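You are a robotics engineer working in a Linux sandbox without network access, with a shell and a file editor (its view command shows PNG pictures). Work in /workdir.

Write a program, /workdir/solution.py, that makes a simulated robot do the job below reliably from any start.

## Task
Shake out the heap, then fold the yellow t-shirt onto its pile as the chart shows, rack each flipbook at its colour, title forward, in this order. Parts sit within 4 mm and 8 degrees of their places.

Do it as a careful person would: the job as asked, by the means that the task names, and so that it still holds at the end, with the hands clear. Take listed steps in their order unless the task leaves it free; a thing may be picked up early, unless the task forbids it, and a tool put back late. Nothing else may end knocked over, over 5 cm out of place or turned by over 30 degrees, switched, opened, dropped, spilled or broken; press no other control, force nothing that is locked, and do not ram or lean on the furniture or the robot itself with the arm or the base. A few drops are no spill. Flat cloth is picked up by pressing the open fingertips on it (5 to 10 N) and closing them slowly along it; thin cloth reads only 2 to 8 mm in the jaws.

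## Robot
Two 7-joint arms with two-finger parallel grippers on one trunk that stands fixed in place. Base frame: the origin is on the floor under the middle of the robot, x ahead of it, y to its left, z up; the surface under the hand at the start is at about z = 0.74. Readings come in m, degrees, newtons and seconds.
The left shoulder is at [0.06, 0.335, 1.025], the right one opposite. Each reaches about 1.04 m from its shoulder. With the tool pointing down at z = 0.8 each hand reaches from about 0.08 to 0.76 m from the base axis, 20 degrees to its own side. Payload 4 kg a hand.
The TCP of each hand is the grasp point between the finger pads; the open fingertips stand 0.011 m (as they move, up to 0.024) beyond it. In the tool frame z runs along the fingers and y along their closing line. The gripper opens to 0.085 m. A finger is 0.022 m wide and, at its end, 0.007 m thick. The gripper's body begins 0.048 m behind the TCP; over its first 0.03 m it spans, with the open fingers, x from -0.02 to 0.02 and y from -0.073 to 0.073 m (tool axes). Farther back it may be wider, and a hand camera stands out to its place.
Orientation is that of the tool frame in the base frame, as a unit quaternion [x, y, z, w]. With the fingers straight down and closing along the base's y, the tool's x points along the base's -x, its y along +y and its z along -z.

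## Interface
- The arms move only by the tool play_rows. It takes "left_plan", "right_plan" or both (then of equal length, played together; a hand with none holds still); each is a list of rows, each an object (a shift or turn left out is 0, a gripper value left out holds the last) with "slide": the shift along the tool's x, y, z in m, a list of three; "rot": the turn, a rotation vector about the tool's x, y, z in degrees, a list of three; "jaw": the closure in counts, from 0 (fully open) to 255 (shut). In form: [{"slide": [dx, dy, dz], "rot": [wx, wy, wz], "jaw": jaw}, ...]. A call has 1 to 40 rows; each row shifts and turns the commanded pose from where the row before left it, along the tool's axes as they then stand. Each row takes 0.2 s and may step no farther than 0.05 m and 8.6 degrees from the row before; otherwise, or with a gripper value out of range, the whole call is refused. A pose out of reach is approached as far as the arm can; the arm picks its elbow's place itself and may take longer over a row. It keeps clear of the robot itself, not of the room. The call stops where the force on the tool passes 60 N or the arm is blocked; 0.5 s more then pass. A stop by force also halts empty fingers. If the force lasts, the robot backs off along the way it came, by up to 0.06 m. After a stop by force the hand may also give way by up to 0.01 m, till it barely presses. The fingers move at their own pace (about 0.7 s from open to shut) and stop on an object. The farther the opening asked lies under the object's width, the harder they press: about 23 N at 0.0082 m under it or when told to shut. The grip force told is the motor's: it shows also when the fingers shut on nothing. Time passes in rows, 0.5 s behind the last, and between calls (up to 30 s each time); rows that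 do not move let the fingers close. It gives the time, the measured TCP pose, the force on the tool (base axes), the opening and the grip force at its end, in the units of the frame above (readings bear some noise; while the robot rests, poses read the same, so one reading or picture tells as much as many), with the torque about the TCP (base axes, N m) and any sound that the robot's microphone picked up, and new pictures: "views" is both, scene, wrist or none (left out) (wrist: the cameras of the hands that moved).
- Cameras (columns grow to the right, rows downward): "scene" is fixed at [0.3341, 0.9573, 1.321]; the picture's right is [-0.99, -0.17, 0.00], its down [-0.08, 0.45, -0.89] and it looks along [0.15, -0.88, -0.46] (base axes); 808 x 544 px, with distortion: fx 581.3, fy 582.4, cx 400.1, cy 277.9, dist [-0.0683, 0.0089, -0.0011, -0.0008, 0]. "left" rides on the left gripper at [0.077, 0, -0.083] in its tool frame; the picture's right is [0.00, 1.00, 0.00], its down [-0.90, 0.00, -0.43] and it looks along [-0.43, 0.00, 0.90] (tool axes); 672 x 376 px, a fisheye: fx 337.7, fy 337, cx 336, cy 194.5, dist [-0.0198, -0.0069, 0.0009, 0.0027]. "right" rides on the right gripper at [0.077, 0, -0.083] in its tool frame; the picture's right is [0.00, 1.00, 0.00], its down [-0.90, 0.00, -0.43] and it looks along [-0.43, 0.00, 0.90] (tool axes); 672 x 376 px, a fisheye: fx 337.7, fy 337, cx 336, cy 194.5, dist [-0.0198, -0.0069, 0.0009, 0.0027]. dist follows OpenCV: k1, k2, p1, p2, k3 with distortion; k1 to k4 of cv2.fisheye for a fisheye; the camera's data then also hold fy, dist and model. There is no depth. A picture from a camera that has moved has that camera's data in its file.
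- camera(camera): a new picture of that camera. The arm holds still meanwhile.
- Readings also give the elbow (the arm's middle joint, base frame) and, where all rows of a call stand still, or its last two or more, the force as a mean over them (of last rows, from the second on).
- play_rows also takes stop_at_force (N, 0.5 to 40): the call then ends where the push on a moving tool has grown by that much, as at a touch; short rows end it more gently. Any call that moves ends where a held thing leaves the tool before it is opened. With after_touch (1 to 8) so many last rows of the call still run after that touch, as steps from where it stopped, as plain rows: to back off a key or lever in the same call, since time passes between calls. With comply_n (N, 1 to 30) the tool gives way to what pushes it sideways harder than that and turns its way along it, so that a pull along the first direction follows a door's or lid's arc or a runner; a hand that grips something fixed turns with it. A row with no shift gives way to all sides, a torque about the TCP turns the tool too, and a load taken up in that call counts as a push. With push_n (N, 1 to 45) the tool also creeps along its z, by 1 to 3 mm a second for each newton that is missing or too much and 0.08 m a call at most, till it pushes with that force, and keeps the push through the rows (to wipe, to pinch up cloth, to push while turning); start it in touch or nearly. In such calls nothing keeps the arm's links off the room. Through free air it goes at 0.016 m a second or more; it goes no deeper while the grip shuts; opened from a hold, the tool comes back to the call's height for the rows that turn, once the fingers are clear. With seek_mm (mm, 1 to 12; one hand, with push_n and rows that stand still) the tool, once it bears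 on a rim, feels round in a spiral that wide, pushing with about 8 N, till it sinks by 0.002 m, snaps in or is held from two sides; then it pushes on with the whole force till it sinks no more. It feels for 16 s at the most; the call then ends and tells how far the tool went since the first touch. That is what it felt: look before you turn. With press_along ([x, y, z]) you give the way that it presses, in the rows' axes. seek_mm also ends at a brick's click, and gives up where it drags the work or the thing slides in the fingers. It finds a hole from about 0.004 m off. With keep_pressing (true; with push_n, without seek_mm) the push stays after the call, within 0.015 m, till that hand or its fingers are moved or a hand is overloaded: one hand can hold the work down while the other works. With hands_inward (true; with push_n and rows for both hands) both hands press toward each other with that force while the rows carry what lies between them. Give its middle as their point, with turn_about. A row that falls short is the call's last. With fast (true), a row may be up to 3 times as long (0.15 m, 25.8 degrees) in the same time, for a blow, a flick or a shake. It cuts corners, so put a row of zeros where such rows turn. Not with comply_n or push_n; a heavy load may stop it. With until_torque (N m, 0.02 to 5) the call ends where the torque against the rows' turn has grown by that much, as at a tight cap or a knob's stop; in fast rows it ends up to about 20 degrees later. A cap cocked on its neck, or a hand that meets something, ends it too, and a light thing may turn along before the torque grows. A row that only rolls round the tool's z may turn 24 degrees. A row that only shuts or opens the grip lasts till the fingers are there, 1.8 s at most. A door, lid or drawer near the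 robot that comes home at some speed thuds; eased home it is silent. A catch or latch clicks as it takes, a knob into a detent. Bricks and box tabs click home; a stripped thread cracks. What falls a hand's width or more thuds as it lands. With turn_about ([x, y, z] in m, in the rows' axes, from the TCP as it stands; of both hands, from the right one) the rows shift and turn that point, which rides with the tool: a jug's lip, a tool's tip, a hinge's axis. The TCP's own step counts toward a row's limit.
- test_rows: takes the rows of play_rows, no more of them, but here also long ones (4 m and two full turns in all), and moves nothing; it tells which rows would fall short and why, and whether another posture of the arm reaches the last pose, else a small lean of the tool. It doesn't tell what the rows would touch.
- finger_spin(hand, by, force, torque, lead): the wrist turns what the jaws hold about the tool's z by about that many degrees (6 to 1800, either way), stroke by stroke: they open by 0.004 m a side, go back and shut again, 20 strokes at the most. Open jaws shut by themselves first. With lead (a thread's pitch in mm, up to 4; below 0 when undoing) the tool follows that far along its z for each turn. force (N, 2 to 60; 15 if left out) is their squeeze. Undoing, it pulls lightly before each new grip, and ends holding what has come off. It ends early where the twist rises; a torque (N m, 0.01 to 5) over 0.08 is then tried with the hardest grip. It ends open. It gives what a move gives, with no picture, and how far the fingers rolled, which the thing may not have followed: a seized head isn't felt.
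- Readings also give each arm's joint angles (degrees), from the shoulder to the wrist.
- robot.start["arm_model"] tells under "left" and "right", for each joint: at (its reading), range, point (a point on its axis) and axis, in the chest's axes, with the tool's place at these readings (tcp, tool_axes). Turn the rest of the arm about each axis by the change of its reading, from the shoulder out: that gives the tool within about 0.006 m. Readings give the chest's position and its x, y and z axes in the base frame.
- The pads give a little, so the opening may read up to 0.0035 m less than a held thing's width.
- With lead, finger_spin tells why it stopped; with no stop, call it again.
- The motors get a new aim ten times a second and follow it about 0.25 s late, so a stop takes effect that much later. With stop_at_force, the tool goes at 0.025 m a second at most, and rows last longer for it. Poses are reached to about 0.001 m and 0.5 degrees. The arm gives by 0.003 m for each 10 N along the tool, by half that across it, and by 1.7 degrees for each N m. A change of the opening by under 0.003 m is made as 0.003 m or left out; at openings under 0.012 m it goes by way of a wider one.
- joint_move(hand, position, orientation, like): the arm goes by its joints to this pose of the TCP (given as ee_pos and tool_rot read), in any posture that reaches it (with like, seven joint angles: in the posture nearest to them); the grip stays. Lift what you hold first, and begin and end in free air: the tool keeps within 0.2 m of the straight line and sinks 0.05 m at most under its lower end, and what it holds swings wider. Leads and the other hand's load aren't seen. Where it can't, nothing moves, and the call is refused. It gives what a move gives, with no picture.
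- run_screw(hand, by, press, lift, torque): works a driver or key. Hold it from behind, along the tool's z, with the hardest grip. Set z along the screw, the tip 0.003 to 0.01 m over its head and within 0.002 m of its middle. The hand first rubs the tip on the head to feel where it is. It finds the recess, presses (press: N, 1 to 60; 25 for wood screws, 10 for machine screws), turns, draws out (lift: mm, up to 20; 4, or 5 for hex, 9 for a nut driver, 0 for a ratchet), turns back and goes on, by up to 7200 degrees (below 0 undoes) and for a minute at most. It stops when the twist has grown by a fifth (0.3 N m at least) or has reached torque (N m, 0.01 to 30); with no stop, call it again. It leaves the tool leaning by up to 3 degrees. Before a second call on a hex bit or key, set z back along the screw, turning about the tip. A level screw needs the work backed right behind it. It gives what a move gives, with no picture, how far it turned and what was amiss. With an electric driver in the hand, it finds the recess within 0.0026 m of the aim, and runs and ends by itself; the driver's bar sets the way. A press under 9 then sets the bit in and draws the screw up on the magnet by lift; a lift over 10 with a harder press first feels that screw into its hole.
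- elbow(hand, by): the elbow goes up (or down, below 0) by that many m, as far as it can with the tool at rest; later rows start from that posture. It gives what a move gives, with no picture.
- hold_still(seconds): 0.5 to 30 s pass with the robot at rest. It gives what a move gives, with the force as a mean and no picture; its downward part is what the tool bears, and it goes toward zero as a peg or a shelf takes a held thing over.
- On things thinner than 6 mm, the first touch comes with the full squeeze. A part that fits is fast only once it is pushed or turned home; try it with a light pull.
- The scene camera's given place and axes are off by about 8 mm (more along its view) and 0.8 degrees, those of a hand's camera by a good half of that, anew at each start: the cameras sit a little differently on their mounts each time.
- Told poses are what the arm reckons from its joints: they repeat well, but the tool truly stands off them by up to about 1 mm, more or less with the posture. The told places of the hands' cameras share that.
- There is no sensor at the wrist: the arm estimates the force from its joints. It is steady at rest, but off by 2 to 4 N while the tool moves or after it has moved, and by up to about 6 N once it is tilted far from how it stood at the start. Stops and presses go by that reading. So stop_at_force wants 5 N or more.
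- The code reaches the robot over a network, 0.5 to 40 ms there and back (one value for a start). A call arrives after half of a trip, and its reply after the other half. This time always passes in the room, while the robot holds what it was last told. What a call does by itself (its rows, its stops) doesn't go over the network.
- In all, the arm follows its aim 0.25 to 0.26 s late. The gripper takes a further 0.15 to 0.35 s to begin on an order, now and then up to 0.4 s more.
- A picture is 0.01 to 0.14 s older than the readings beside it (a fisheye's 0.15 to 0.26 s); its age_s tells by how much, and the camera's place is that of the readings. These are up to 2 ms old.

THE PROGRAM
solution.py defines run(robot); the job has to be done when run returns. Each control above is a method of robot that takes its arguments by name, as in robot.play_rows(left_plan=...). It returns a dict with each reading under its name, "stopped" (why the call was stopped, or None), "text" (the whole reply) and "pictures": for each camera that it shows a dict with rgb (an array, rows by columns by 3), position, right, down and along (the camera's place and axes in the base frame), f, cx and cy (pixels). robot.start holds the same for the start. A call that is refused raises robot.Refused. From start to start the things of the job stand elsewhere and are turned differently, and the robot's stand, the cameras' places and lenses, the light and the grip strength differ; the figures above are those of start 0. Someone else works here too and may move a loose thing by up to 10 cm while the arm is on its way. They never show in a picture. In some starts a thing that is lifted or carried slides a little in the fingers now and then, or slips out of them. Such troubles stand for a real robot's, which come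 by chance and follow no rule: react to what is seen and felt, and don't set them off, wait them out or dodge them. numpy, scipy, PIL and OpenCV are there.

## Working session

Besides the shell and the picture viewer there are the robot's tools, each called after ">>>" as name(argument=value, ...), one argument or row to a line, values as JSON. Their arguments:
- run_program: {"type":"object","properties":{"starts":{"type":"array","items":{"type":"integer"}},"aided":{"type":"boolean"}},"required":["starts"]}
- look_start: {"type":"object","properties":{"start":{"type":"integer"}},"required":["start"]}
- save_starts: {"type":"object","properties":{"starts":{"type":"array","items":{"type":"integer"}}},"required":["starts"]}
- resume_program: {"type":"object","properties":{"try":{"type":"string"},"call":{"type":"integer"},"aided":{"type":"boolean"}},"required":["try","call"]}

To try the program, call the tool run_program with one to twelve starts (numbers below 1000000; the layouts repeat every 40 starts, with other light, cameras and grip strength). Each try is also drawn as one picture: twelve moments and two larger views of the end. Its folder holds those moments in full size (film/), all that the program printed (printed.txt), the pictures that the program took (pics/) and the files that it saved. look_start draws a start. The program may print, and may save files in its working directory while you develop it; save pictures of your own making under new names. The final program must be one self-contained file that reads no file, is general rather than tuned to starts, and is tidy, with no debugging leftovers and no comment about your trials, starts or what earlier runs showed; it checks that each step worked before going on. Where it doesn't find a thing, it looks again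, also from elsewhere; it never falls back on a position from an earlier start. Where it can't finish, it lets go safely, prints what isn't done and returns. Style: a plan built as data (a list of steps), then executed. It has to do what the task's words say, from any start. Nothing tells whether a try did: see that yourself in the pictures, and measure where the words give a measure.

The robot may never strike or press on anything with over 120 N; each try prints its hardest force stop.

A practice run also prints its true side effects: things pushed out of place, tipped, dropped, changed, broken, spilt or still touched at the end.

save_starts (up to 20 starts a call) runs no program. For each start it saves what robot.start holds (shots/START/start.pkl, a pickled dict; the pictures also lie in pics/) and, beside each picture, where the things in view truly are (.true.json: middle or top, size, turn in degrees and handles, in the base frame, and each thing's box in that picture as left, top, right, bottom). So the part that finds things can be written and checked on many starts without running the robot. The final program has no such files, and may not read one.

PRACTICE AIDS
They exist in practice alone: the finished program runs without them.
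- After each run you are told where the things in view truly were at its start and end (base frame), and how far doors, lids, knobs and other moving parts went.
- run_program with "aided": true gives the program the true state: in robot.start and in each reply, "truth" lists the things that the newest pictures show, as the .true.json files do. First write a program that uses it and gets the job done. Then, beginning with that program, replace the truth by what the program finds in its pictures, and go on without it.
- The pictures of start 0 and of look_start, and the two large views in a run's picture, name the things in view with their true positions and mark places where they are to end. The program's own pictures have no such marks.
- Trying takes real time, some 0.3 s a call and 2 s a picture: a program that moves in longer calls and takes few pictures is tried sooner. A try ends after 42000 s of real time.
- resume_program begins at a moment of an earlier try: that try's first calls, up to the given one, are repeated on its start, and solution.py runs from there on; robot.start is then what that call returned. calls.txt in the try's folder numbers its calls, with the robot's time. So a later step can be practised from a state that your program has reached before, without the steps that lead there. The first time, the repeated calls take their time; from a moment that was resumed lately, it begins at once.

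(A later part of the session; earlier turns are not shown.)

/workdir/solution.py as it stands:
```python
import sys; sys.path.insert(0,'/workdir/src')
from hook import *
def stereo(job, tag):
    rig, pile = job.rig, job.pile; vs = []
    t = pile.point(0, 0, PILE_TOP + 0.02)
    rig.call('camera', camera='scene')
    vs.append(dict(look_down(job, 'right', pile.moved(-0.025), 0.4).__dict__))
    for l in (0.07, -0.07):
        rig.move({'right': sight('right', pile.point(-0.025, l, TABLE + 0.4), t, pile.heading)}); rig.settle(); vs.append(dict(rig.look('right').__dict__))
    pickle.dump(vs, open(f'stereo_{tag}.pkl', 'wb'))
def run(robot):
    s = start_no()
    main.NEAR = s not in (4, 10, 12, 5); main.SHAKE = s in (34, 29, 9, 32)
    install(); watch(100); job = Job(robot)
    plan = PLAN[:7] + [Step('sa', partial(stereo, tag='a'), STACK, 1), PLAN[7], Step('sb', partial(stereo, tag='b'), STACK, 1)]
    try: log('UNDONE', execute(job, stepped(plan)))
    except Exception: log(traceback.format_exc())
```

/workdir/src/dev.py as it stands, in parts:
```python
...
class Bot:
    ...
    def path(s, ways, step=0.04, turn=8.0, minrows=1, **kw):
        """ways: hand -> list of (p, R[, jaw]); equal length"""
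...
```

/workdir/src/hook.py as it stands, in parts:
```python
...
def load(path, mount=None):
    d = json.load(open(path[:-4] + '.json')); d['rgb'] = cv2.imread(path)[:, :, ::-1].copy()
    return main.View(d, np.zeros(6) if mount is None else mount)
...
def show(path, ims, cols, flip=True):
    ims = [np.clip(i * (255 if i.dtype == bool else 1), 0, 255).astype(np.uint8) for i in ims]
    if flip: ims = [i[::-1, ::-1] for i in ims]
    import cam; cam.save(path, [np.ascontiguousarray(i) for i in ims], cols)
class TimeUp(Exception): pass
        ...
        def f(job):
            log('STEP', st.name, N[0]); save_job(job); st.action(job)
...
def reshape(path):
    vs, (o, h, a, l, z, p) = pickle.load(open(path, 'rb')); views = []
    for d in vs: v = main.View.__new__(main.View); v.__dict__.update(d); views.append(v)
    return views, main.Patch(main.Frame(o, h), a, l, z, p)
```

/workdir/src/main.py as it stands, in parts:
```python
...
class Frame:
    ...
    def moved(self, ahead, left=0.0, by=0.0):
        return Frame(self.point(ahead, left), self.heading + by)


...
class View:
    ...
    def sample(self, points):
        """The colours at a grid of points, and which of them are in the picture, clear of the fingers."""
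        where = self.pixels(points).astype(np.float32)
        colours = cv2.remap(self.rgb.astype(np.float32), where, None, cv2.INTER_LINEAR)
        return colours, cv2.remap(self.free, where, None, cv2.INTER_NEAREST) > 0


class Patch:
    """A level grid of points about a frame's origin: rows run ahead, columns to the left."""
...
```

```bash
cd /workdir; cat tmp/t15.py; cat tmp/t7.py; cat tmp/t8.py; cat tmp/t14.py; cat src/dry.py; cat tmp/t6.py; ls runs | tail -40
```

```text
import sys; sys.path.insert(0,'/workdir/src')
from hook import *
import glob,re
main.print=lambda *a:None
def fit(shape, headings, depth):
    fits = []
    for heading in headings:
        frame = Frame(shape.centre, heading)
        ahead, left = frame.local(shape.outline).T
        front = np.median(ahead[ahead > ahead.max() - 0.025])
        end = ahead > front - depth
        middle, half = (left[end].max() + left[end].min()) / 2, np.ptp(left[end]) / 2
        miss = np.minimum(np.abs(ahead[end] - front), np.abs(np.abs(left[end] - middle) - BODY_HALF))
        fits.append((np.sqrt(np.mean(miss ** 2)) + 0.3 * abs(half - BODY_HALF), frame.moved(front, middle)))
    return min(fits, key=lambda fit: fit[0])
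ims=[]
for d in sorted(glob.glob('runs/02[34]_*'))+[f'runs/025_start{s}' for s in (4,10,12,5)]:
    L=open(d+'/log.txt').read(); job=pickle.load(open(sorted(glob.glob(d+'/job*.pkl'))[-1],'rb'))
    rel=[int(os.path.basename(f)[1:4]) for f in sorted(glob.glob(d+'/s*hang_and_lay_release.jpg'))]
    vs=[int(f[-7:-4]) for f in sorted(glob.glob(d+'/v*.pkl'))]
    for r in rel:
        v=[x for x in vs if x>r]
        if not v: continue
        sh=yellow_shapes(*reshape(d+'/v%03d.pkl'%v[0]))[0]; w=job['work']
        m9,h9=fit(sh,w.heading+np.arange(-14,15,2),0.09); m15,h=fit(sh,w.heading+np.arange(-14,15,2),0.16)
        gaps=[np.linalg.norm((sh.outline-h.point(0,s*0.157))[:,:2],axis=1).min() for s in (1,-1)]
        l=h.local(sh.outline); straight=np.ptp(l[np.abs(l[:,0])<0.008,1])
        print(d[5:],v[0],'m9 %.3f m16 %.3f'%(m9,m15),'gaps',np.round(gaps,3),'area %.3f'%sh.area,'hd %d'%(h.heading-w.heading),'straight %.2f'%straight, 'front %.3f'%w.local(h.origin)[0])
        p=Patch(w.moved(0.23),0.22,0.26,TABLE,0.003); im=np.clip(sh.views[0].sample(p.points)[0],0,255).astype(np.uint8)[::-1,::-1].copy(); cv2.putText(im,d[7]+':'+d[14:]+'@%d'%v[0],(3,12),0,0.4,(255,0,0),1); ims.append(im)
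show('tmp/m.png',ims,9,flip=False)
import sys; sys.path.insert(0,'/workdir/src')
from hook import *
import glob
run=sys.argv[1]; starts=sys.argv[2].split(','); idx=list(map(int,sys.argv[3].split(','))); hw=float(sys.argv[4]); hl=float(sys.argv[5]); res=float(sys.argv[6])
ims=[]
for i in idx:
  for s in starts:
    f=sorted(glob.glob(f'runs/{run}_start{s}/v*.pkl'))[i]; views,patch=reshape(f)
    sh=yellow_shapes(views,patch); c=sh[0].centre if sh else patch.frame.origin
    p=Patch(Frame(c),hl,hw,patch.z,res); im=views[0].sample(p.points)[0]
    g=im.mean(2); im=im+1.5*(g-cv2.GaussianBlur(g,(0,0),4))[...,None]
    im=np.clip(im*min(1,215/np.percentile(im[...,0],70)),0,255).astype(np.uint8)[::-1,::-1].copy(); cv2.putText(im,s+' '+f[-7:-4],(3,14),0,0.5,(255,0,0),1); ims.append(im)
show('tmp/m.png',ims,int(sys.argv[7]) if len(sys.argv)>7 else len(starts),flip=False)
import sys; sys.path.insert(0,'/workdir/src')
from hook import *
import glob, re
# crop scene pictures round the right/left hand: run starts pattern
run=sys.argv[1]; starts=sys.argv[2].split(','); pats=sys.argv[3].split(','); half=float(sys.argv[4]); size=int(sys.argv[5])
ims=[]
for pat in pats:
  for s in starts:
    pt,_,ix=pat.partition(':')
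    fs=sorted(glob.glob(f'runs/{run}_start{s}/s*{pt}*.jpg')); f=fs[int(ix or -1)]; n=int(os.path.basename(f)[1:4])
    L=open(f'runs/{run}_start{s}/log.txt').read(); m=re.search(r"\n%d camera scene[^\n]*\n\s+TRUTH (\{.*\})"%n,L)
    d=json.load(open(sorted(glob.glob(f'runs/{run}_start{s}/pics/*scene.json'))[0]))
    if m: c=vec(*eval(m.group(1))['centre'])
    else:
        c=vec(*map(float,re.findall(r"\n\s+[lr] \[(.*?)\]",L[:L.index('\n%d camera scene'%n)])[-1].split()))
    A=np.array([d['right'],d['down'],d['along']]); q=A@(c-d['position']); u,v=d['cx']+d['f']*q[0]/q[2],d['cy']+d['f']*q[1]/q[2]; r=d['f']*half/q[2]
    im=cv2.imread(f)[:,:,::-1]; k=size/(2*r)
    im=cv2.warpAffine(im,np.array([[k,0,size/2-k*u],[0,k,size*0.42-k*v]]),(size,int(size*0.8)),flags=cv2.INTER_CUBIC); cv2.putText(im,f'{s} {n}',(3,14),0,0.5,(255,0,0),1); ims.append(im)
show('tmp/m.png',ims,int(sys.argv[6]) if len(sys.argv)>6 else len(starts),flip=False)
import sys; sys.path.insert(0,'/workdir/src')
from hook import *
import glob,re
for a in sys.argv[1:]:
  run,ss=a.split(':')
  for s in ss.split(','):
    d=f'runs/{run}_start{s}'; L=open(d+'/log.txt').read(); job=pickle.load(open(sorted(glob.glob(d+'/job*.pkl'))[-1],'rb'))
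    if 'STEP fold the left' not in L: continue
    L=L[L.rindex('STEP fold the left'):]; out=[]; last=None
    for m in re.finditer(r"\n(\d+) camera (\w+) ([^\n]*)\n\s+TRUTH (\{.*\})",L):
        t=eval(m.group(4)); n=vec(*t['neck']); onpile=abs(job['pile'].local(n)[1])<0.15
        l=(job['pile'] if onpile else job['shirt']).local(n); k=tuple(np.round(l*1000).astype(int).tolist())
        who=[w for w in m.group(3).split()[0].split('<') if w in('fold_side','fold_hem','stack_shirt')]
        if k!=last and who: out.append(f"{who[0][-4:]}{'P' if onpile else ''}{k}")
        last=k
    print(run,s,' '.join(out).replace(', ',','), re.findall(r'stacked (.*)',L))
"""dry run: synthetic shapes"""
from hook import *
def poly(frame, pts):
    return [frame.point(a, l) for a, l in pts]
def mirror(h): return h + [(a, -l) for a, l in h[::-1]]
def states(job):
    w = job.work
    heap = Frame(job.last_seen, 45)
    S = {}
    S['heap'] = poly(heap, [(0.085*np.cos(t), 0.11*np.sin(t)) for t in np.linspace(0, 2*np.pi, 30)])
    S['strip'] = poly(w, [(0.37,-0.27),(0.45,-0.1),(0.36,0.14),(0.34,0.14),(0.28,-0.1),(0.35,-0.27)])
    S['D'] = poly(w, [(0.08,0.21),(0.28,0.07),(0.3,0.1),(0.4,0.09),(0.35,-0.13),(0.28,-0.22),(0.08,-0.22),(0.1,0)])
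    S['S'] = poly(w, mirror([(0.09,0.2),(0.12,0.2),(0.16,0.155),(0.385,0.155)]))
    if main.NEAR:
        S['D'] = poly(w, [(0.44-a,l) for a,l in [(0.08,0.21),(0.28,0.07),(0.3,0.1),(0.4,0.09),(0.35,-0.13),(0.28,-0.22),(0.08,-0.22),(0.1,0)]])
        S['S'] = poly(w, mirror([(0.35,0.2),(0.32,0.2),(0.28,0.155),(0.05,0.155)]))
    f = w.moved(0.01, 0, 2)
    half = [(0,.053),(.048,.142),(.13,.245),(.205,.188),(.19,.155),(.425,.153)]
    S['flat'] = poly(f, mirror(half))
    def one(h): return [(0,.053),(.02,.09),(.3,.092),(.425,h)]
    def two(a, b): return poly(f, a + [(x, -y) for x, y in b[::-1]])
    S['l1'], S['l2'] = two(one(0.11), half), two(one(0.064), half)
    S['r1'], S['r2'] = two(one(0.064), one(0.11)), two(one(0.064), one(0.064))
    S['packet'] = poly(f, mirror([(0,.053),(.02,.09),(.226,.092)]))
    S['stacked'] = poly(job.pile, mirror([(-.112,.09),(.112,.09)]))
    return S
def fake(job, order):
    S = states(job); now = [0]
    def shapes(views, patch):
        l = patch.frame.local(np.array(S[order[now[0]]]))
        cells = np.stack([(l[:,1]-patch.left[0])/patch.pitch, (l[:,0]-patch.ahead[0])/patch.pitch], 1)
        m = np.zeros(patch.points.shape[:2], np.uint8); cv2.fillPoly(m, [np.round(cells).astype(np.int32)], 1)
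        return [Shape(patch, m > 0, views)] if m.any() else []
    main.yellow_shapes = shapes; main.has_cloth = lambda job, hand: True; main.shows_print = lambda *a: False
    if not hasattr(main, 'real_pinch'): main.real_pinch = main.pinch
    def pinch(job, grips, *a, **k):
        main.real_pinch(job, grips, *a, **k); now[0] += 1 + (len(grips) == 2 and order[now[0] + 1] in ('l1', 'r1'))
    main.pinch = pinch
ORDER = 'heap strip D S flat l1 l2 r1 r2 packet stacked'.split()
import sys; sys.path.insert(0,'/workdir/src')
from dry import *
class Refused(Exception): pass
class Fake:
    Refused = Refused
    def __init__(s):
        s.P={h:(vec(0.45,0.3*SIDE[h],1.05),facing(0)) for h in HANDS}; s.t=0; s.start=s.out(); s.warn=[]; s.gap={}
    def out(s):
        o={'time':s.t}
        for h in HANDS:
            o[h+'_ee_pos']=s.P[h][0].tolist(); o[h+'_tool_rot']=Rotation.from_matrix(s.P[h][1]).as_quat().tolist(); o[h+'_opening']=0.003; o[h+'_ft_force']=[0,0,0]
        return o
    def check(s,h):
        q=elbow_up(h,*s.P[h]); st=stretch(h,*s.P[h])
        if not 0.25<st<0.73 or abs(q[5])>115 or abs(q[6])>172 or abs(q[0])>100:
            f=sys._getframe(1); n=[]
            while f:
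                if f.f_code.co_filename.endswith('main.py'): n.append(f.f_code.co_name)
                f=f.f_back
            w=(h,'<'.join(n[2:5]))
            if w not in [x[0] for x in s.warn]: s.warn.append((w,round(st,3),np.round(q).astype(int).tolist()))
    def clear(s):
        pts={}
        for h in HANDS:
            p,a=s.P[h]; w=p-WRIST_TO_TCP*a[:,2]; q=elbow_up(h,p,a); e=SHOULDER[h]+UPPER_ARM*(turn('z',-SIDE[h]*q[0])@turn('y',q[1]))[:,2]
            t=np.linspace(0,1,12)[:,None]; g=p-0.085*a[:,2]
            P=[np.c_[SHOULDER[h]+t*(e-SHOULDER[h]),[0.047]*12],np.c_[e+t*(w-e),[0.045]*12],np.c_[w+t*(g-w),[0.042]*12],np.c_[p+a@CAMERA_PLACE-0.01*a[:,2]+(2*t-1)*0.05*a[:,1],[0.018]*12]]
            pts[h]=np.vstack(P)
        A,B=pts['left'],pts['right']; d=(np.linalg.norm(A[:,None,:3]-B[None,:,:3],axis=2)-A[:,None,3]-B[None,:,3]).min()
        f=sys._getframe(1); n=[]
        while f:
            if f.f_code.co_filename.endswith('main.py'): n.append(f.f_code.co_name)
            f=f.f_back
        s.gap[n[-1]]=min(s.gap.get(n[-1],9),round(float(d),3))
    def play_rows(s,**k):
        for i in range(max(len(k.get(h+'_plan',[])) for h in HANDS)):
          s.clear()
          for h in HANDS:
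            for r in k.get(h+'_plan',[])[i:i+1]:
                p,a=s.P[h]; sl=np.array(r.get('slide',[0,0,0])); ro=np.array(r.get('rot',[0,0,0]))
                m=3 if k.get('fast') else 1
                assert np.linalg.norm(sl)<=0.05*m and np.linalg.norm(ro)<=8.6*m
                s.P[h]=(p+a@sl,a@Rotation.from_rotvec(np.radians(ro)).as_matrix()); s.check(h)
        s.t+=0.5+0.2*max(len(k.get(h+'_plan',[])) for h in HANDS); return s.out()
    def joint_move(s,hand,position,orientation,like):
        s.P[hand]=(np.array(position),Rotation.from_quat(orientation).as_matrix()); s.check(hand); s.t+=2.5; return s.out()
    def hold_still(s,seconds): s.t+=seconds; return s.out()
main.Rig.look=lambda self,h: load('shots/0/pics/000_left.png')
G=[]
main.print=lambda *a: G.append([g and (round(g[0]),g[1]) for g in a[1]]) if a[0]=='side grips' else None
main.NEAR=os.environ.get('NEAR','1')=='1'
piles={20:(0.62,-0.51),31:(0.585,-0.5),19:(0.55,-0.52)}
for s in map(int,sys.argv[1:]) if sys.argv[1:] else range(40):
    T={t['name']:t for t in truth(s)}; k=vec(*T['sales rack board']['centre'])
    G.clear(); R=Fake(); job=Job(R); job.rack=Frame(k+vec(0.076,0,0))
    job.pile=Frame(vec(*T['shirt pile board']['centre']),T['shirt pile board']['yaw']+90) if 'shirt pile board' in T else Frame(vec(*piles.get(s,k[:2]+vec(0,-0.72))))
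    job.last_seen=vec(*T['yellow t-shirt']['centre']); job.work=work_frame(job); fake(job,ORDER)
    try:
        for st in PLAN[2:8]: name=st.name; st.action(job)
        print(s,'ok',list(R.gap.values()),G,[w[0] for w in R.warn])
    except Trouble as e: print(s,name,e,list(R.gap.values()),G)
021_start31
021_start37
022_start2
022_start28
022_start31
022_start33
022_start37
022_start7
023_start1
023_start13
023_start2
023_start28
023_start31
023_start39
023_start6
023_start7
024_start0
024_start13
024_start19
024_start2
024_start22
024_start24
024_start28
024_start3
024_start31
024_start37
024_start39
024_start7
025_start10
025_start12
025_start15
025_start21
025_start26
025_start29
025_start32
025_start33
025_start34
025_start4
025_start5
025_start9
```

View /workdir/tmp/m.png

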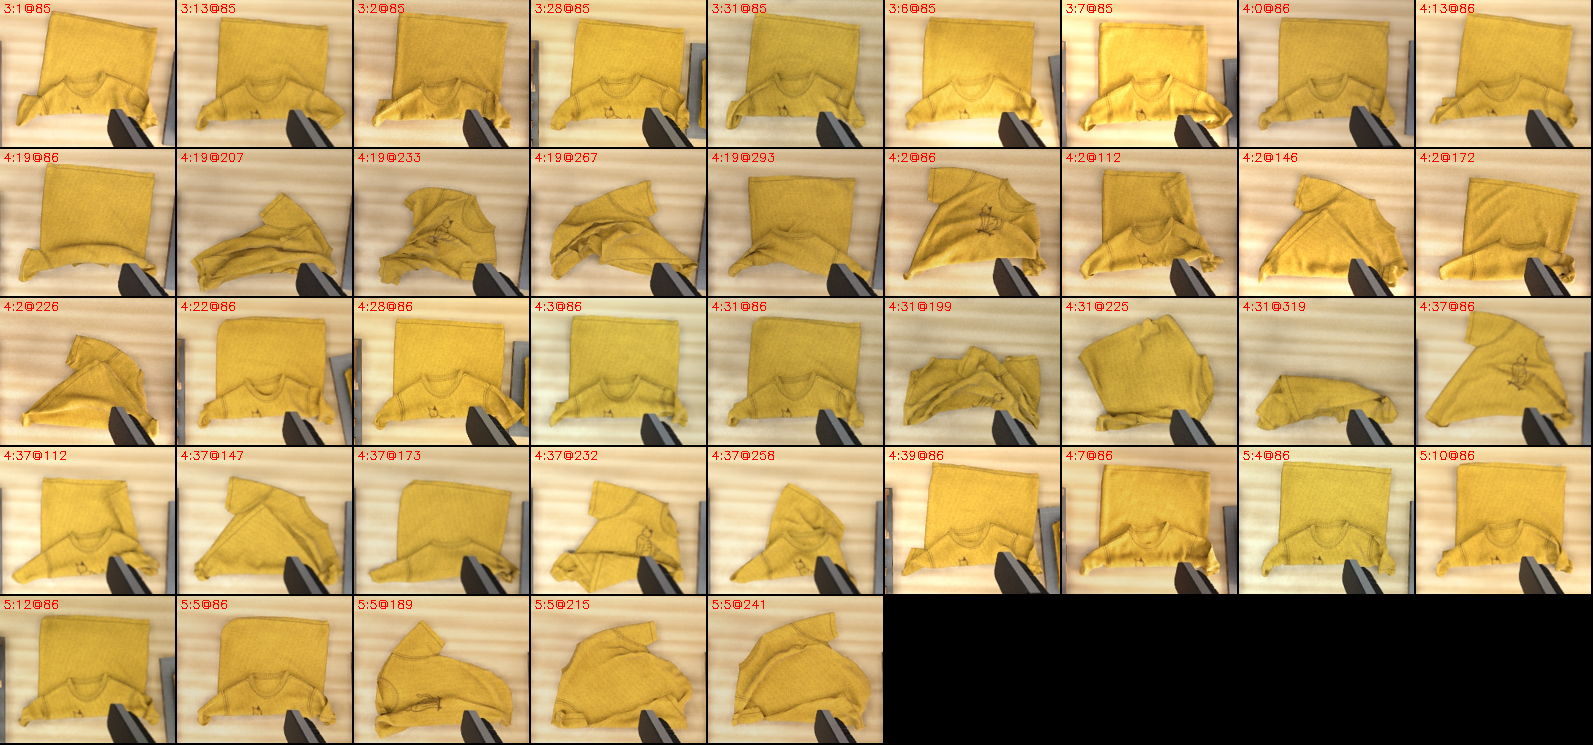

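```bash
cd /workdir; python3 tmp/t14.py 025:4,10,12,5 024:0,13,22,28,3,39,7,19,31 023:1,13,2,28,31,6,7; for s in 4 10 12 5; do echo == $s; grep -E "^(edges|flat\?|packet|stacked|hem miss|side grips|STEP|Trouble)" runs/025_start$s/log.txt | cut -c1-200; done
```

```text
025 4 side(8,3) side(15,12) side(14,11) side(15,-5) _hem(22,-2) hirt(31,-4) hirtP(147,-6) hirtP(108,-16) ['[-0.111 -0.105] [0.122 0.096]']
025 10 side(12,-4) side(14,-1) side(17,-6) _hem(24,-7) hirt(35,1) hirtP(145,7) hirtP(102,-4) ['[-0.116 -0.093] [0.114 0.09 ]']
025 12 side(13,7) side(19,16) side(17,16) side(19,12) _hem(28,13) _hem(30,16) hirt(39,23) hirtP(129,33) hirtP(99,32) ['[-0.113 -0.088] [0.111 0.099]']
025 5 side(6,-19) side(9,-14) side(8,-17) []
024 0 side(8,6) side(9,8) side(10,8) side(12,3) _hem(23,3) hirt(37,4) hirtP(140,19) hirtP(89,18) ['[-0.11  -0.084] [0.103 0.099]']
024 13 side(9,6) side(12,11) side(13,12) side(14,8) _hem(21,5) _hem(21,4) hirt(29,4) hirtP(152,-25) hirtP(91,-26) ['[-0.136 -0.106] [0.109 0.087]']
024 22 side(11,-6) side(11,-5) side(12,-4) side(13,-6) side(14,-6) _hem(20,-8) _hem(21,-7) hirt(31,-3) hirtP(140,-24) hirtP(57,-10) ['[-0.157 -0.089] [0.1   0.097]']
024 28 side(13,1) side(14,3) side(14,2) side(16,-1) side(16,0) _hem(21,3) hirt(30,3) hirtP(175,-5) hirtP(92,-15) ['[-0.12  -0.093] [0.112 0.086]']
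024 3 side(6,1) side(8,4) side(9,4) side(11,0) side(11,1) _hem(20,-3) hirt(28,-4) hirtP(153,-28) hirtP(86,-35) ['[-0.122 -0.106] [0.109 0.086]']
024 39 side(11,0) side(13,3) side(16,-2) side(16,-1) _hem(23,2) hirt(33,3) hirtP(152,-2) hirtP(94,-1) ['[-0.134 -0.089] [0.105 0.089]']
024 7 side(9,-3) side(11,0) side(11,1) side(13,-3) side(12,-2) _hem(21,-1) hirt(30,0) hirtP(152,-6) hirtP(94,-6) ['[-0.115 -0.098] [0.106 0.085]']
024 19 side(11,-3) side(13,0) side(15,-2) side(15,-1) side(13,5) _hem(35,9) []
024 31 side(11,-1) side(14,5) side(15,4) _hem(28,-1) []
023 1 side(8,8) side(10,10) side(10,9) side(12,-7) side(12,-6) _hem(20,-8) hirt(29,-6) hirtP(142,19) hirtP(102,21) ['[-0.121 -0.1  ] [0.116 0.104]']
023 13 side(9,1) side(9,0) _hem(12,3) _hem(13,3) hirt(21,6) hirtP(151,15) hirtP(110,11) ['[-0.122 -0.125] [0.123 0.111]']
023 2 side(9,9) side(9,10) side(10,6) _hem(11,7) _hem(12,9) hirt(21,7) hirtP(166,16) hirtP(106,23) ['[-0.126 -0.103] [0.116 0.112]']
023 28 side(13,8) side(13,7) side(13,5) _hem(21,0) _hem(21,1) hirt(31,5) hirtP(136,0) hirtP(100,-3) ['[-0.119 -0.102] [0.116 0.106]']
023 31 side(12,0) side(12,-1) side(13,-8) side(12,-8) _hem(16,-7) hirt(27,-3) hirtP(173,32) hirtP(100,23) ['[-0.124 -0.103] [0.115 0.107]']
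023 6 side(12,4) side(14,-4) side(13,-3) side(14,-4) _hem(15,-4) hirt(24,-4) hirtP(142,7) hirtP(97,8) ['[-0.133 -0.098] [0.109 0.103]']
023 7 side(11,-1) side(9,-14) _hem(11,-13) hirt(20,-12) hirtP(142,-6) hirtP(118,-13) ['[-0.116 -0.111] [0.122 0.108]']
== 4
STEP find the rack 0
STEP find the pile 22
STEP shake the shirt out and spread it face down 46
hem miss 0.03473595365960825 41.967762453228616
hem miss 0.0070825409098238925 -4.032237546771381
flat? 0.300464944798093 [-0.007  0.001] [0.16 0.16] [0.161 0.161 0.    0.   ] [ 0.3826 -0.163   0.    ] -3.0868157438173585
hem miss 0.0058431318592375445 -0.03223754677138155
flat? 0.4391164634276819 [0.024 0.026] [0.202 0.214] [0.161 0.159 0.16  0.16 ] [ 0.2888 -0.1526  0.    ] -0.5117500752606362
STEP fold the left side in 109
side grips [(-20.511750075260636, 20), (19.488249924739364, 15)]
edges 1 0.188 0.091 [0.089 0.085 0.082 0.067 0.048]
STEP fold the right side in 126
side grips [(19.488249924739364, 18), (-28.511750075260636, 41)]
edges -1 0.202 0.097 [0.093 0.095 0.09  0.081 0.068]
STEP fold the hem up 143
STEP turn the shirt over onto its pile 156
packet [ 0.4116 -0.1636  0.    ] -2.011750075260636 0.21779542656355735 0.16842083347465422 0.920796474575385
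stacked [-0.111 -0.105] [0.122 0.096]
STEP sa 175
STEP pat the shirt flat 185
STEP sb 187
== 10
STEP find the rack 0
STEP find the pile 22
STEP shake the shirt out and spread it face down 46
hem miss 0.034665299312419504 49.86478612355471
hem miss 0.007111884925013268 -2.135213876445289
flat? 0.2989243479870319 [-0.01   0.002] [0.16 0.16] [0.161 0.162 0.    0.   ] [ 0.4363 -0.0667  0.    ] -2.1526767892635035
hem miss 0.005972914728892549 -2.135213876445289
flat? 0.43608842580853036 [0.029 0.023] [0.184 0.21 ] [0.161 0.162 0.162 0.161] [ 0.3413 -0.0383  0.    ] -2.3571613872487647
STEP fold the left side in 109
side grips [(-22.357161387248766, 20), (17.642838612751234, 22)]
edges 1 0.173 0.091 [0.081 0.083 0.08  0.07  0.054]
STEP fold the right side in 126
side grips [(17.642838612751234, 20), (-22.357161387248766, 33)]
edges -1 0.202 0.1 [0.106 0.102 0.09  0.08  0.062]
STEP fold the hem up 143
STEP turn the shirt over onto its pile 156
packet [ 0.46  -0.057  0.   ] -0.3571613872487647 0.21328521157106212 0.18075700218405044 0.895084249892443
stacked [-0.116 -0.093] [0.114 0.09 ]
STEP sa 175
STEP pat the shirt flat 185
STEP sb 187
== 12
STEP find the rack 0
STEP find the pile 22
STEP shake the shirt out and spread it face down 46
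hem miss 0.03499408967484126 43.83759695120763
hem miss 0.007397569884502384 -2.162403048792374
flat? 0.29973501599853 [-0.01   0.006] [0.161 0.161] [0.162 0.162 0.    0.   ] [0.3721 0.008  0.    ] -1.9025801877293262
hem miss 0.0038068914274177797 -0.1624030487923738
flat? 0.4386495008939725 [0.022 0.027] [0.207 0.194] [0.159 0.156 0.156 0.156] [0.2858 0.     0.    ] 2.1130879459084473
STEP fold the left side in 109
side grips [(-17.886912054091553, 19), (22.113087945908447, 20)]
edges 1 0.187 0.091 [0.084 0.083 0.084 0.071 0.051]
STEP fold the right side in 126
side grips [(22.113087945908447, 20), (-17.886912054091553, 16)]
edges -1 0.176 0.098 [0.093 0.093 0.076 0.065 0.051]
STEP fold the hem up 143
STEP turn the shirt over onto its pile 156
packet [ 0.4078 -0.0017  0.    ] 0.11308794590844728 0.2042167157661035 0.17192466225115513 0.9401339653566466
stacked [-0.113 -0.088] [0.111 0.099]
STEP sa 175
STEP pat the shirt flat 185
STEP sb 187
== 5
STEP find the rack 0
STEP find the pile 22
STEP shake the shirt out and spread it face down 46
hem miss 0.03484629964734724 49.81519155979723
hem miss 0.006802270518907478 -2.1848084402027754
flat? 0.29241001902127006 [-0.01 -0.  ] [0.158 0.158] [0.157 0.159 0.    0.   ] [ 0.4787 -0.0186  0.    ] -4.021045946973774
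hem miss 0.007393797613567425 -0.18480844020277531
flat? 0.42596197139220116 [0.033 0.023] [0.152 0.19 ] [0.15  0.152 0.148 0.147] [0.4136 0.0297 0.    ] -7.497231640285892
STEP fold the left side in 109
side grips [(-27.497231640285893, 20), (12.502768359714107, 34)]
edges 1 0.137 0.091 [0.122 0.142 0.09  0.061 0.042]
Trouble at 'fold the left side in': the sleeve did not fold in
STEP shake the shirt out and spread it face down 129
hem miss 0.01207571435074588 185.81519155979723
hem miss 0.016442878424552995 -6.184808440202775
hem miss 0.018209469127162817 49.81519155979723
hem miss 0.017165497934495597 17.815191559797224
hem miss 0.015928646033779043 17.815191559797224
```

```bash
cd /workdir; ls runs/025_start4 | head -100; python3 tmp/t7.py 025 4,10,12 3,4,5,6,7,8,9,10 0.24 0.25 0.002 8 2>&1 | tail -3
```

```text
calls.txt
film
film.png
job000.pkl
job022.pkl
job046.pkl
job109.pkl
job126.pkl
job143.pkl
job156.pkl
job175.pkl
job185.pkl
job187.pkl
log.txt
o025.png
o043.png
o046.png
o052.png
o065.png
o086.png
o109.png
o112.png
o126.png
o129.png
o143.png
o146.png
o160.png
o175.png
pics
printed.txt
s058_shake_out_pinch.jpg
s060_shake_out_carry.jpg
s063_shake_out_carry.jpg
s071_shake_out_pinch.jpg
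s073_hang_and_lay_carry.jpg
s076_hang_and_lay_carry.jpg
s079_hang_and_lay_release.jpg
s091_lay_by_hem_pinch.jpg
s093_lay_by_hem_carry.jpg
s095_lay_by_hem_carry.jpg
s097_lay_by_hem_carry.jpg
s099_lay_by_hem_carry.jpg
s102_lay_by_hem_release.jpg
s117_fold_over_pinch.jpg
s119_fold_over_carry.jpg
s122_fold_over_release.jpg
s134_fold_over_pinch.jpg
s136_fold_over_carry.jpg
s139_fold_over_release.jpg
s151_fold_hem_pinch.jpg
s153_fold_hem_carry.jpg
s156_fold_hem_release.jpg
s165_stack_shirt_pinch.jpg
s167_stack_shirt_carry.jpg
s171_stack_shirt_release.jpg
solution.py
stereo_a.pkl
stereo_b.pkl
v025.pkl
v043.pkl
v046.pkl
v052.pkl
v065.pkl
v086.pkl
v109.pkl
v112.pkl
v126.pkl
v129.pkl
v143.pkl
v146.pkl
v160.pkl
v175.pkl
```

```bash
cd /workdir; python3 - <<'E'
import sys; sys.path.insert(0,'/workdir/src')
from hook import *
import glob
ims=[]
for s in (4,10,12):
    d=f'runs/025_start{s}'; job=pickle.load(open(d+'/job109.pkl','rb')); f=job['shirt']
    for v in (112,126,143,160,175):
        views,patch=reshape(d+'/v%03d.pkl'%v)
        fr=f.moved(0.21) if v<175 else job['pile']
        p=Patch(fr,0.24,0.2 if v==112 else 0.2,patch.z,0.00125); im=views[0].sample(p.points)[0]
        g=im.mean(2); im=im+1.5*(g-cv2.GaussianBlur(g,(0,0),4))[...,None]
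        im=np.clip(im*min(1,215/np.percentile(im[...,0],70)),0,255).astype(np.uint8)[::-1,::-1].copy()
        im[::8,im.shape[1]//2]=(255,0,0)
        for k in (-1,1): im[::8,im.shape[1]//2+k*int(0.091/0.00125)]=(0,0,255)
        cv2.putText(im,f'{s} {v}',(3,14),0,0.5,(255,0,0),1); ims.append(im)
show('tmp/m.png',ims,5,flip=False)
E
```

```text
(no output)
```

View /workdir/tmp/m.png

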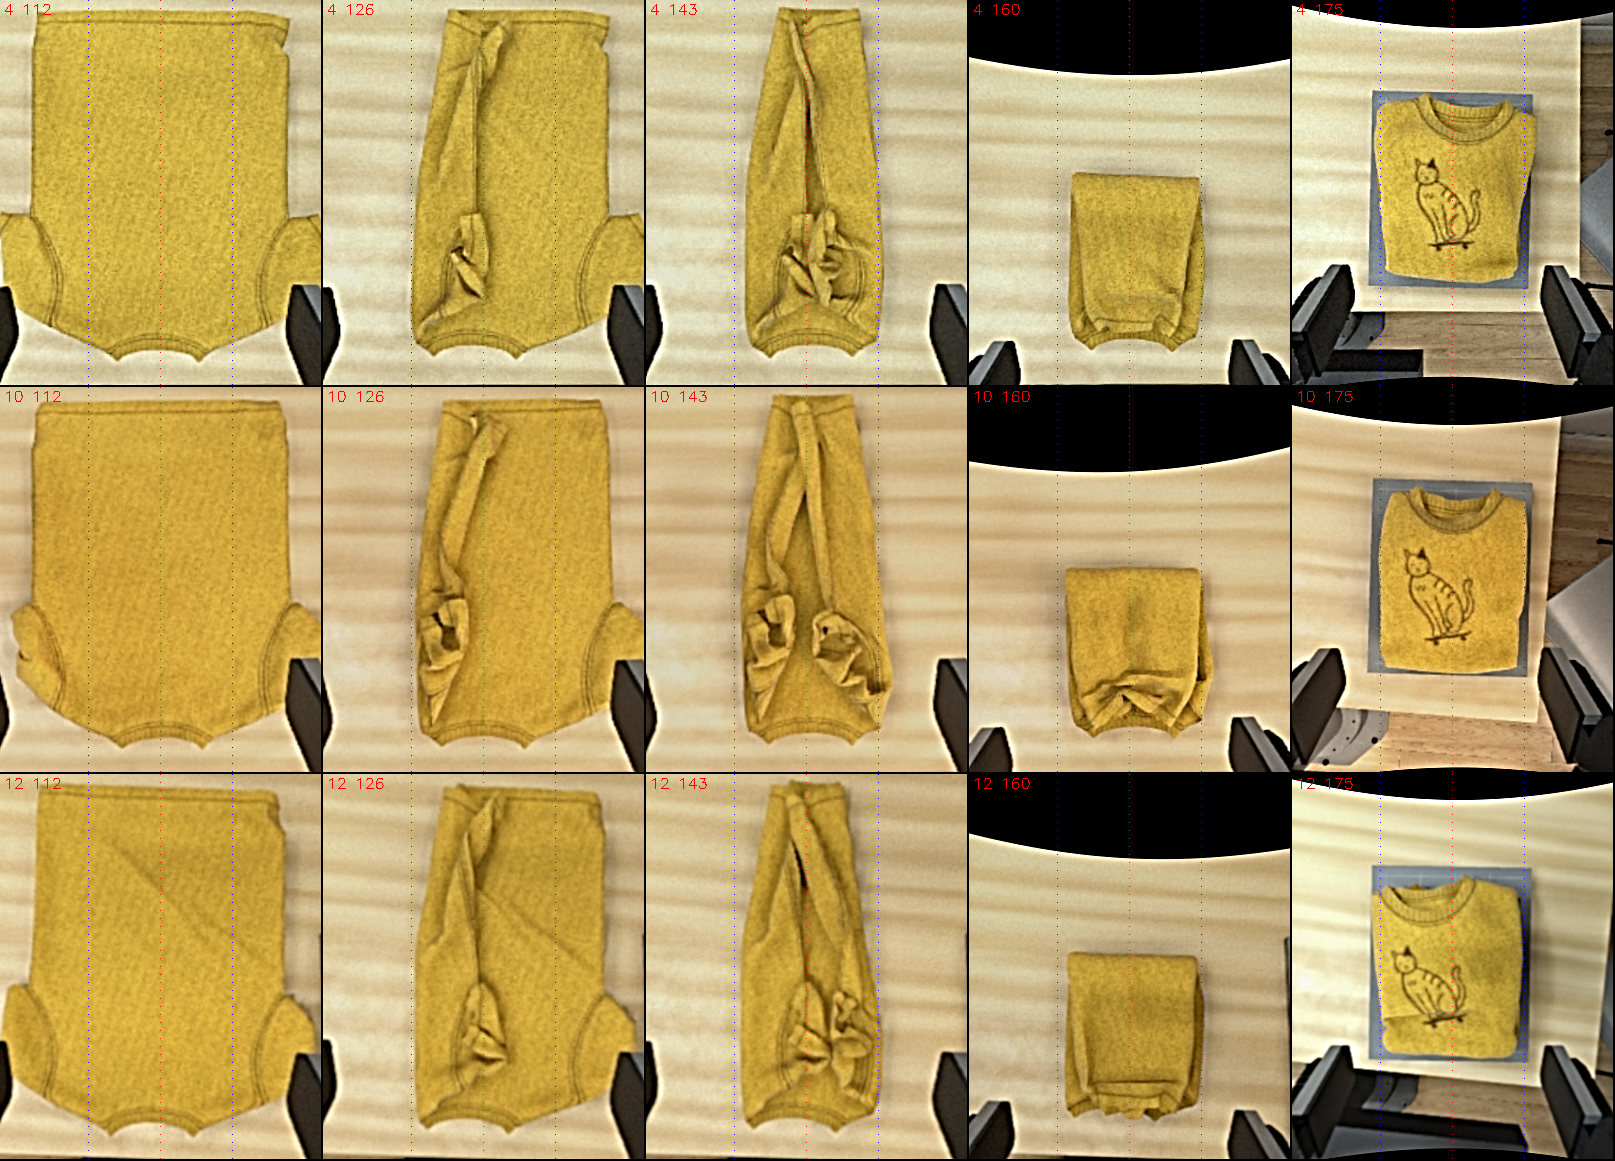

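```bash
cd /workdir; diff tmp/parts_023/64_spread.py tmp/parts_024/64_spread.py; python3 tmp/t15.py; grep -h "^flat?" runs/02[34]_*/log.txt | awk '$2>0.38' | cut -c1-120; nproc; grep -c . runs/021_start*/log.txt; grep -h -i "trouble" runs/021_start*/log.txt
```

```text
023_start1 85 m9 0.007 m16 0.008 gaps [0.001 0.006] area 0.098 hd -10 straight 0.31 front 0.388
023_start13 85 m9 0.007 m16 0.008 gaps [0.001 0.007] area 0.101 hd -4 straight 0.31 front 0.382
023_start2 85 m9 0.007 m16 0.007 gaps [0.001 0.002] area 0.102 hd -6 straight 0.32 front 0.396
023_start28 85 m9 0.006 m16 0.007 gaps [0.003 0.009] area 0.097 hd -6 straight 0.30 front 0.376
023_start31 85 m9 0.005 m16 0.007 gaps [0.003 0.008] area 0.099 hd -6 straight 0.31 front 0.393
023_start6 85 m9 0.007 m16 0.009 gaps [0.008 0.004] area 0.100 hd -4 straight 0.30 front 0.388
023_start7 85 m9 0.006 m16 0.008 gaps [0.    0.012] area 0.101 hd 0 straight 0.30 front 0.376
024_start0 86 m9 0.007 m16 0.008 gaps [0.002 0.001] area 0.099 hd -2 straight 0.32 front 0.389
024_start13 86 m9 0.006 m16 0.007 gaps [0.003 0.006] area 0.100 hd -8 straight 0.31 front 0.389
024_start19 86 m9 0.006 m16 0.007 gaps [0.004 0.002] area 0.100 hd -6 straight 0.31 front 0.391
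024_start19 207 m9 0.048 m16 0.042 gaps [0.092 0.091] area 0.062 hd -14 straight 0.05 front 0.297
024_start19 233 m9 0.025 m16 0.025 gaps [0.041 0.076] area 0.067 hd -14 straight 0.15 front 0.317
024_start19 267 m9 0.016 m16 0.022 gaps [0.068 0.006] area 0.073 hd 14 straight 0.16 front 0.308
024_start19 293 m9 0.004 m16 0.004 gaps [0.007 0.002] area 0.088 hd -2 straight 0.31 front 0.365
024_start2 86 m9 0.017 m16 0.022 gaps [0.002 0.075] area 0.086 hd -6 straight 0.19 front 0.376
024_start2 112 m9 0.019 m16 0.016 gaps [0.013 0.064] area 0.084 hd -8 straight 0.21 front 0.375
024_start2 146 m9 0.018 m16 0.026 gaps [0.005 0.091] area 0.088 hd -12 straight 0.14 front 0.332
024_start2 172 m9 0.008 m16 0.008 gaps [0.009 0.001] area 0.093 hd -10 straight 0.31 front 0.344
024_start2 226 m9 0.039 m16 0.038 gaps [0.041 0.081] area 0.068 hd -14 straight 0.13 front 0.309
024_start22 86 m9 0.007 m16 0.008 gaps [0.019 0.007] area 0.098 hd 0 straight 0.29 front 0.388
024_start28 86 m9 0.008 m16 0.008 gaps [0.002 0.004] area 0.100 hd -2 straight 0.32 front 0.380
024_start3 86 m9 0.006 m16 0.007 gaps [0.003 0.007] area 0.098 hd -1 straight 0.31 front 0.388
024_start31 86 m9 0.007 m16 0.008 gaps [0.015 0.003] area 0.098 hd -4 straight 0.30 front 0.383
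024_start31 199 m9 0.026 m16 0.043 gaps [0.058 0.007] area 0.065 hd -12 straight 0.21 front 0.295
024_start31 225 m9 0.014 m16 0.022 gaps [0.028 0.043] area 0.096 hd 14 straight 0.17 front 0.366
024_start31 319 m9 0.027 m16 0.067 gaps [0.015 0.013] area 0.045 hd -12 straight 0.25 front 0.200
024_start37 86 m9 0.029 m16 0.026 gaps [0.008 0.089] area 0.087 hd -12 straight 0.15 front 0.379
024_start37 112 m9 0.019 m16 0.016 gaps [0.016 0.059] area 0.084 hd -8 straight 0.21 front 0.346
024_start37 147 m9 0.016 m16 0.024 gaps [0.007 0.091] area 0.086 hd -8 straight 0.15 front 0.329
024_start37 173 m9 0.007 m16 0.007 gaps [0.027 0.001] area 0.094 hd -8 straight 0.28 front 0.339
024_start37 232 m9 0.023 m16 0.023 gaps [0.01  0.074] area 0.079 hd -14 straight 0.18 front 0.311
024_start37 258 m9 0.048 m16 0.052 gaps [0.058 0.093] area 0.060 hd -14 straight 0.08 front 0.309
024_start39 86 m9 0.006 m16 0.008 gaps [0.001 0.006] area 0.098 hd -6 straight 0.31 front 0.383
024_start7 86 m9 0.006 m16 0.008 gaps [0.003 0.008] area 0.099 hd -4 straight 0.31 front 0.386
025_start4 86 m9 0.007 m16 0.008 gaps [0.003 0.002] area 0.100 hd -4 straight 0.32 front 0.395
025_start10 86 m9 0.007 m16 0.007 gaps [0.009 0.003] area 0.099 hd -2 straight 0.31 front 0.397
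025_start12 86 m9 0.007 m16 0.008 gaps [0.008 0.004] area 0.100 hd -2 straight 0.31 front 0.386
025_start5 86 m9 0.007 m16 0.007 gaps [0.025 0.008] area 0.096 hd -2 straight 0.27 front 0.382
025_start5 189 m9 0.051 m16 0.047 gaps [0.094 0.103] area 0.086 hd 14 straight 0.05 front 0.357
025_start5 215 m9 0.020 m16 0.029 gaps [0.069 0.011] area 0.096 hd 14 straight 0.21 front 0.341
025_start5 241 m9 0.017 m16 0.025 gaps [0.073 0.004] area 0.098 hd 14 straight 0.19 front 0.361
flat? 0.4334457630412049 [0.025 0.025] [0.22 0.21] [0.16  0.158 0.16  0.158] [0.4432 0.0086 0.    ] 0.2660610013793314
flat? 0.4333532229467285 [0.024 0.025] [0.193 0.201] [0.158 0.157 0.156 0.157] [ 0.3436 -0.0731  0.    ] 1.3630268494075
flat? 0.43493567007720657 [0.021 0.027] [0.201 0.199] [0.16  0.159 0.161 0.162] [ 0.2436 -0.1692  0.    ] 2.218848879798
flat? 0.431662760013883 [0.023 0.021] [0.202 0.196] [0.153 0.153 0.15  0.149] [0.3903 0.0241 0.    ] 0.8040772750165499
flat? 0.43745680225857947 [0.025 0.023] [0.206 0.199] [0.157 0.155 0.156 0.155] [ 0.4354 -0.1211  0.    ] 1.159245816645
flat? 0.43618139139688067 [0.028 0.026] [0.195 0.194] [0.159 0.16  0.159 0.158] [ 0.2929 -0.0086  0.    ] 1.711272492162
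flat? 0.4320309883345218 [0.028 0.022] [0.202 0.196] [0.156 0.158 0.159 0.157] [ 0.2953 -0.0785  0.    ] -0.171488161709
flat? 0.4354320921239229 [0.025 0.027] [0.191 0.191] [0.16  0.158 0.16  0.161] [0.3436 0.0495 0.    ] 1.7730902975498128
flat? 0.43068998423785265 [0.025 0.029] [0.21  0.202] [0.159 0.157 0.158 0.158] [ 0.3415 -0.0619  0.    ] -0.68855368724
flat? 0.43412597821619353 [0.024 0.024] [0.211 0.201] [0.156 0.158 0.157 0.157] [ 0.388  -0.1472  0.    ] -0.78650962313
flat? 0.43455730785371494 [0.028 0.023] [0.181 0.202] [0.159 0.161 0.162 0.16 ] [ 0.2447 -0.1381  0.    ] -2.61672781710
flat? 0.4341445705310965 [0.029 0.025] [0.191 0.194] [0.157 0.158 0.156 0.156] [0.3478 0.0405 0.    ] -1.772971627670124
flat? 0.42358202436716397 [0.029 0.019] [0.179 0.208] [0.153 0.156 0.147 0.149] [0.2599 0.2849 0.    ] -2.22819839488419
flat? 0.43769880853229765 [0.026 0.026] [0.196 0.202] [0.155 0.157 0.156 0.155] [0.383  0.0251 0.    ] -0.44335643459902
flat? 0.4334830694014743 [0.025 0.026] [0.19  0.196] [0.161 0.159 0.162 0.158] [ 0.3407 -0.0642  0.    ] 0.8428342355049
flat? 0.4301440906659091 [0.03  0.027] [0.194 0.197] [0.157 0.159 0.158 0.158] [ 0.4542 -0.0885  0.    ] -3.118627575855
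flat? 0.3874219253931471 [0.037 0.016] [0.214 0.166] [0.156 0.146 0.143 0.125] [ 0.5304 -0.1505  0.    ] 9.9322201569437
flat? 0.43856366771786515 [0.031 0.028] [0.175 0.2  ] [0.147 0.15  0.145 0.147] [0.237  0.3861 0.    ] -2.70336237449504
flat? 0.43620063684187776 [0.026 0.026] [0.197 0.201] [0.157 0.156 0.156 0.157] [0.2384 0.0779 0.    ] -0.91962276708868
flat? 0.4359371321347898 [0.024 0.022] [0.203 0.201] [0.157 0.157 0.158 0.156] [ 0.2945 -0.0943  0.    ] 1.0571420143318
2
runs/021_start18/log.txt:250
runs/021_start2/log.txt:250
runs/021_start31/log.txt:250
runs/021_start37/log.txt:221
    raise Trouble(stopped or f"the {missed[0]} hand fell short of its place")
main.Trouble: stopped in row 5 (left hand): the held thing left the tool; the commanded pose is now the measured one
```

```bash
cd /workdir; tail -40 runs/021_start37/log.txt | cut -c1-220; cat runs/021_start37/printed.txt | tail; tail -5 runs/021_start37/calls.txt | cut -c1-300; cat runs/021_start37/solution.py
```

```text
depth [ 0.0002 -0.      0.0002]
112 play_rows  jaws<carry_book<run t 181.3 real 4  
       l [0.5354 0.7439 0.8872] F [-0.8, 1.5, 0.1] op 0.0649 0.2 q [-41, 52, 1, 55, 0, 73, 41]
113 play_rows  follow<move<carry_book<run t 182.2 real 3  
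       l [0.5355 0.7437 0.9597] F [0.5, 0.6, 0.7] op 0.0649 0.0 q [-41, 49, 1, 47, 0, 84, 41]
114 play_rows  jaws<carry_book<run t 183.3 real 2  
       l [0.5356 0.7437 0.9592] F [0.1, 1.2, 0.3] op 0.0848 0.0 q [-41, 49, 1, 47, 0, 84, 42]
115 joint_move  travel<look_down<is_racked<run t 185.9 real 5  
       l [0.4564 0.7057 1.002 ] F [0.7, 1.8, -1.1] op 0.0848 0.0 q [-56, 24, -1, 90, -26, 54, 68]
116 hold_still  settle<look_down<is_racked<run t 186.9 real 2  
117 camera left look<look_down<is_racked<run t 186.9 real 1  
RACKED? False [ 0.0756  0.0011 -0.75  ]
118 joint_move  travel<look_down<find_standing_book<run t 188.9 real 4  
       l [0.286  0.7064 1.0021] F [0.1, 0.5, 1.0] op 0.0848 0.1 q [-75, 15, 2, 103, -30, 59, 92]
119 hold_still  settle<look_down<find_standing_book<run t 189.9 real 2  
120 camera left look<look_down<find_standing_book<run t 189.9 real 1  
121 joint_move  travel<carry_book<run t 192.4 real 5  
       l [0.3153 0.7478 0.9408] F [-0.2, 1.0, 0.8] op 0.0848 0.1 q [-58, 30, 2, 87, -1, 63, 60]
122 play_rows  follow<carry_book<run t 193.5 real 3  
       l [0.3142 0.7473 0.891 ] F [-0.3, 2.2, 1.8] op 0.0689 0.1 q [-58, 33, 2, 91, -1, 56, 60]
123 play_rows  follow<move<carry_book<run t 196.0 real 7  
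       l [0.3157 0.7474 0.8411] F [-1.2, 2.0, 3.4] op 0.0689 0.0 q [-58, 37, 2, 94, -1, 49, 60]
124 play_rows  jaws<carry_book<run t 197.8 real 7  
       l [0.3157 0.7473 0.8415] F [1.1, 1.2, 0.2] op 0.0561 39.9 q [-58, 37, 1, 95, -1, 48, 60]
125 camera left look<carry_book<run t 197.8 real 2  
126 play_rows  follow<carry_book<run t 199.2 real 4 stopped in row 5 (left hand): the held thing left the tool; the commanded pose is now the measured one {'stopped in row 5 (left hand)': 'the held thing left the tool; t
       l [0.3149 0.7478 0.9462] F [-1.4, 0.2, -0.6] op 0.0185 1.9 q [-57, 29, 2, 86, -1, 64, 59]
Traceback (most recent call last):
  File "solution.py", line 11, in run
    carry_book(job, slot, find_standing_book(job, slot))
    ~~~~~~~~~~^^^^^^^^^^^^^^^^^^^^^^^^^^^^^^^^^^^^^^^^^^
  File "/workdir/src/main.py", line 531, in carry_book
    rig.follow({hand: [(grip + 0.025 * UP, take), (at_height(grip, cruise), take), (at_height(seat, cruise), put),
    ~~~~~~~~~~^^^^^^^^^^^^^^^^^^^^^^^^^^^^^^^^^^^^^^^^^^^^^^^^^^^^^^^^^^^^^^^^^^^^^^^^^^^^^^^^^^^^^^^^^^^^^^^^^^^^
  File "/workdir/src/main.py", line 307, in follow
    raise Trouble(stopped or f"the {missed[0]} hand fell short of its place")
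main.Trouble: stopped in row 5 (left hand): the held thing left the tool; the commanded pose is now the measured one

122 193.5 s play_rows
123 196.0 s play_rows
124 197.8 s play_rows
125 197.8 s camera
126 199.2 s play_rows
import sys; sys.path.insert(0,'/workdir/src')
from hook import *
def run(robot):
    install(); job = Job(robot); rig = job.rig
    try:
        k = np.array([t for t in truth(start_no()) if t['name']=='sales rack board'][0]['centre'])
        look_down(job, 'right', Frame(vec(0.6, -0.35)), 0.52)
        survey_rack(job); log('RACK', job.rack.origin - k, job.rack.heading)
        for slot in range(6):
            log('RACKED?', is_racked(job, slot), job.rack.origin - k)
            carry_book(job, slot, find_standing_book(job, slot))
        for slot in range(6): log('RACKED?', is_racked(job, slot))
    except Exception: log(traceback.format_exc())
```

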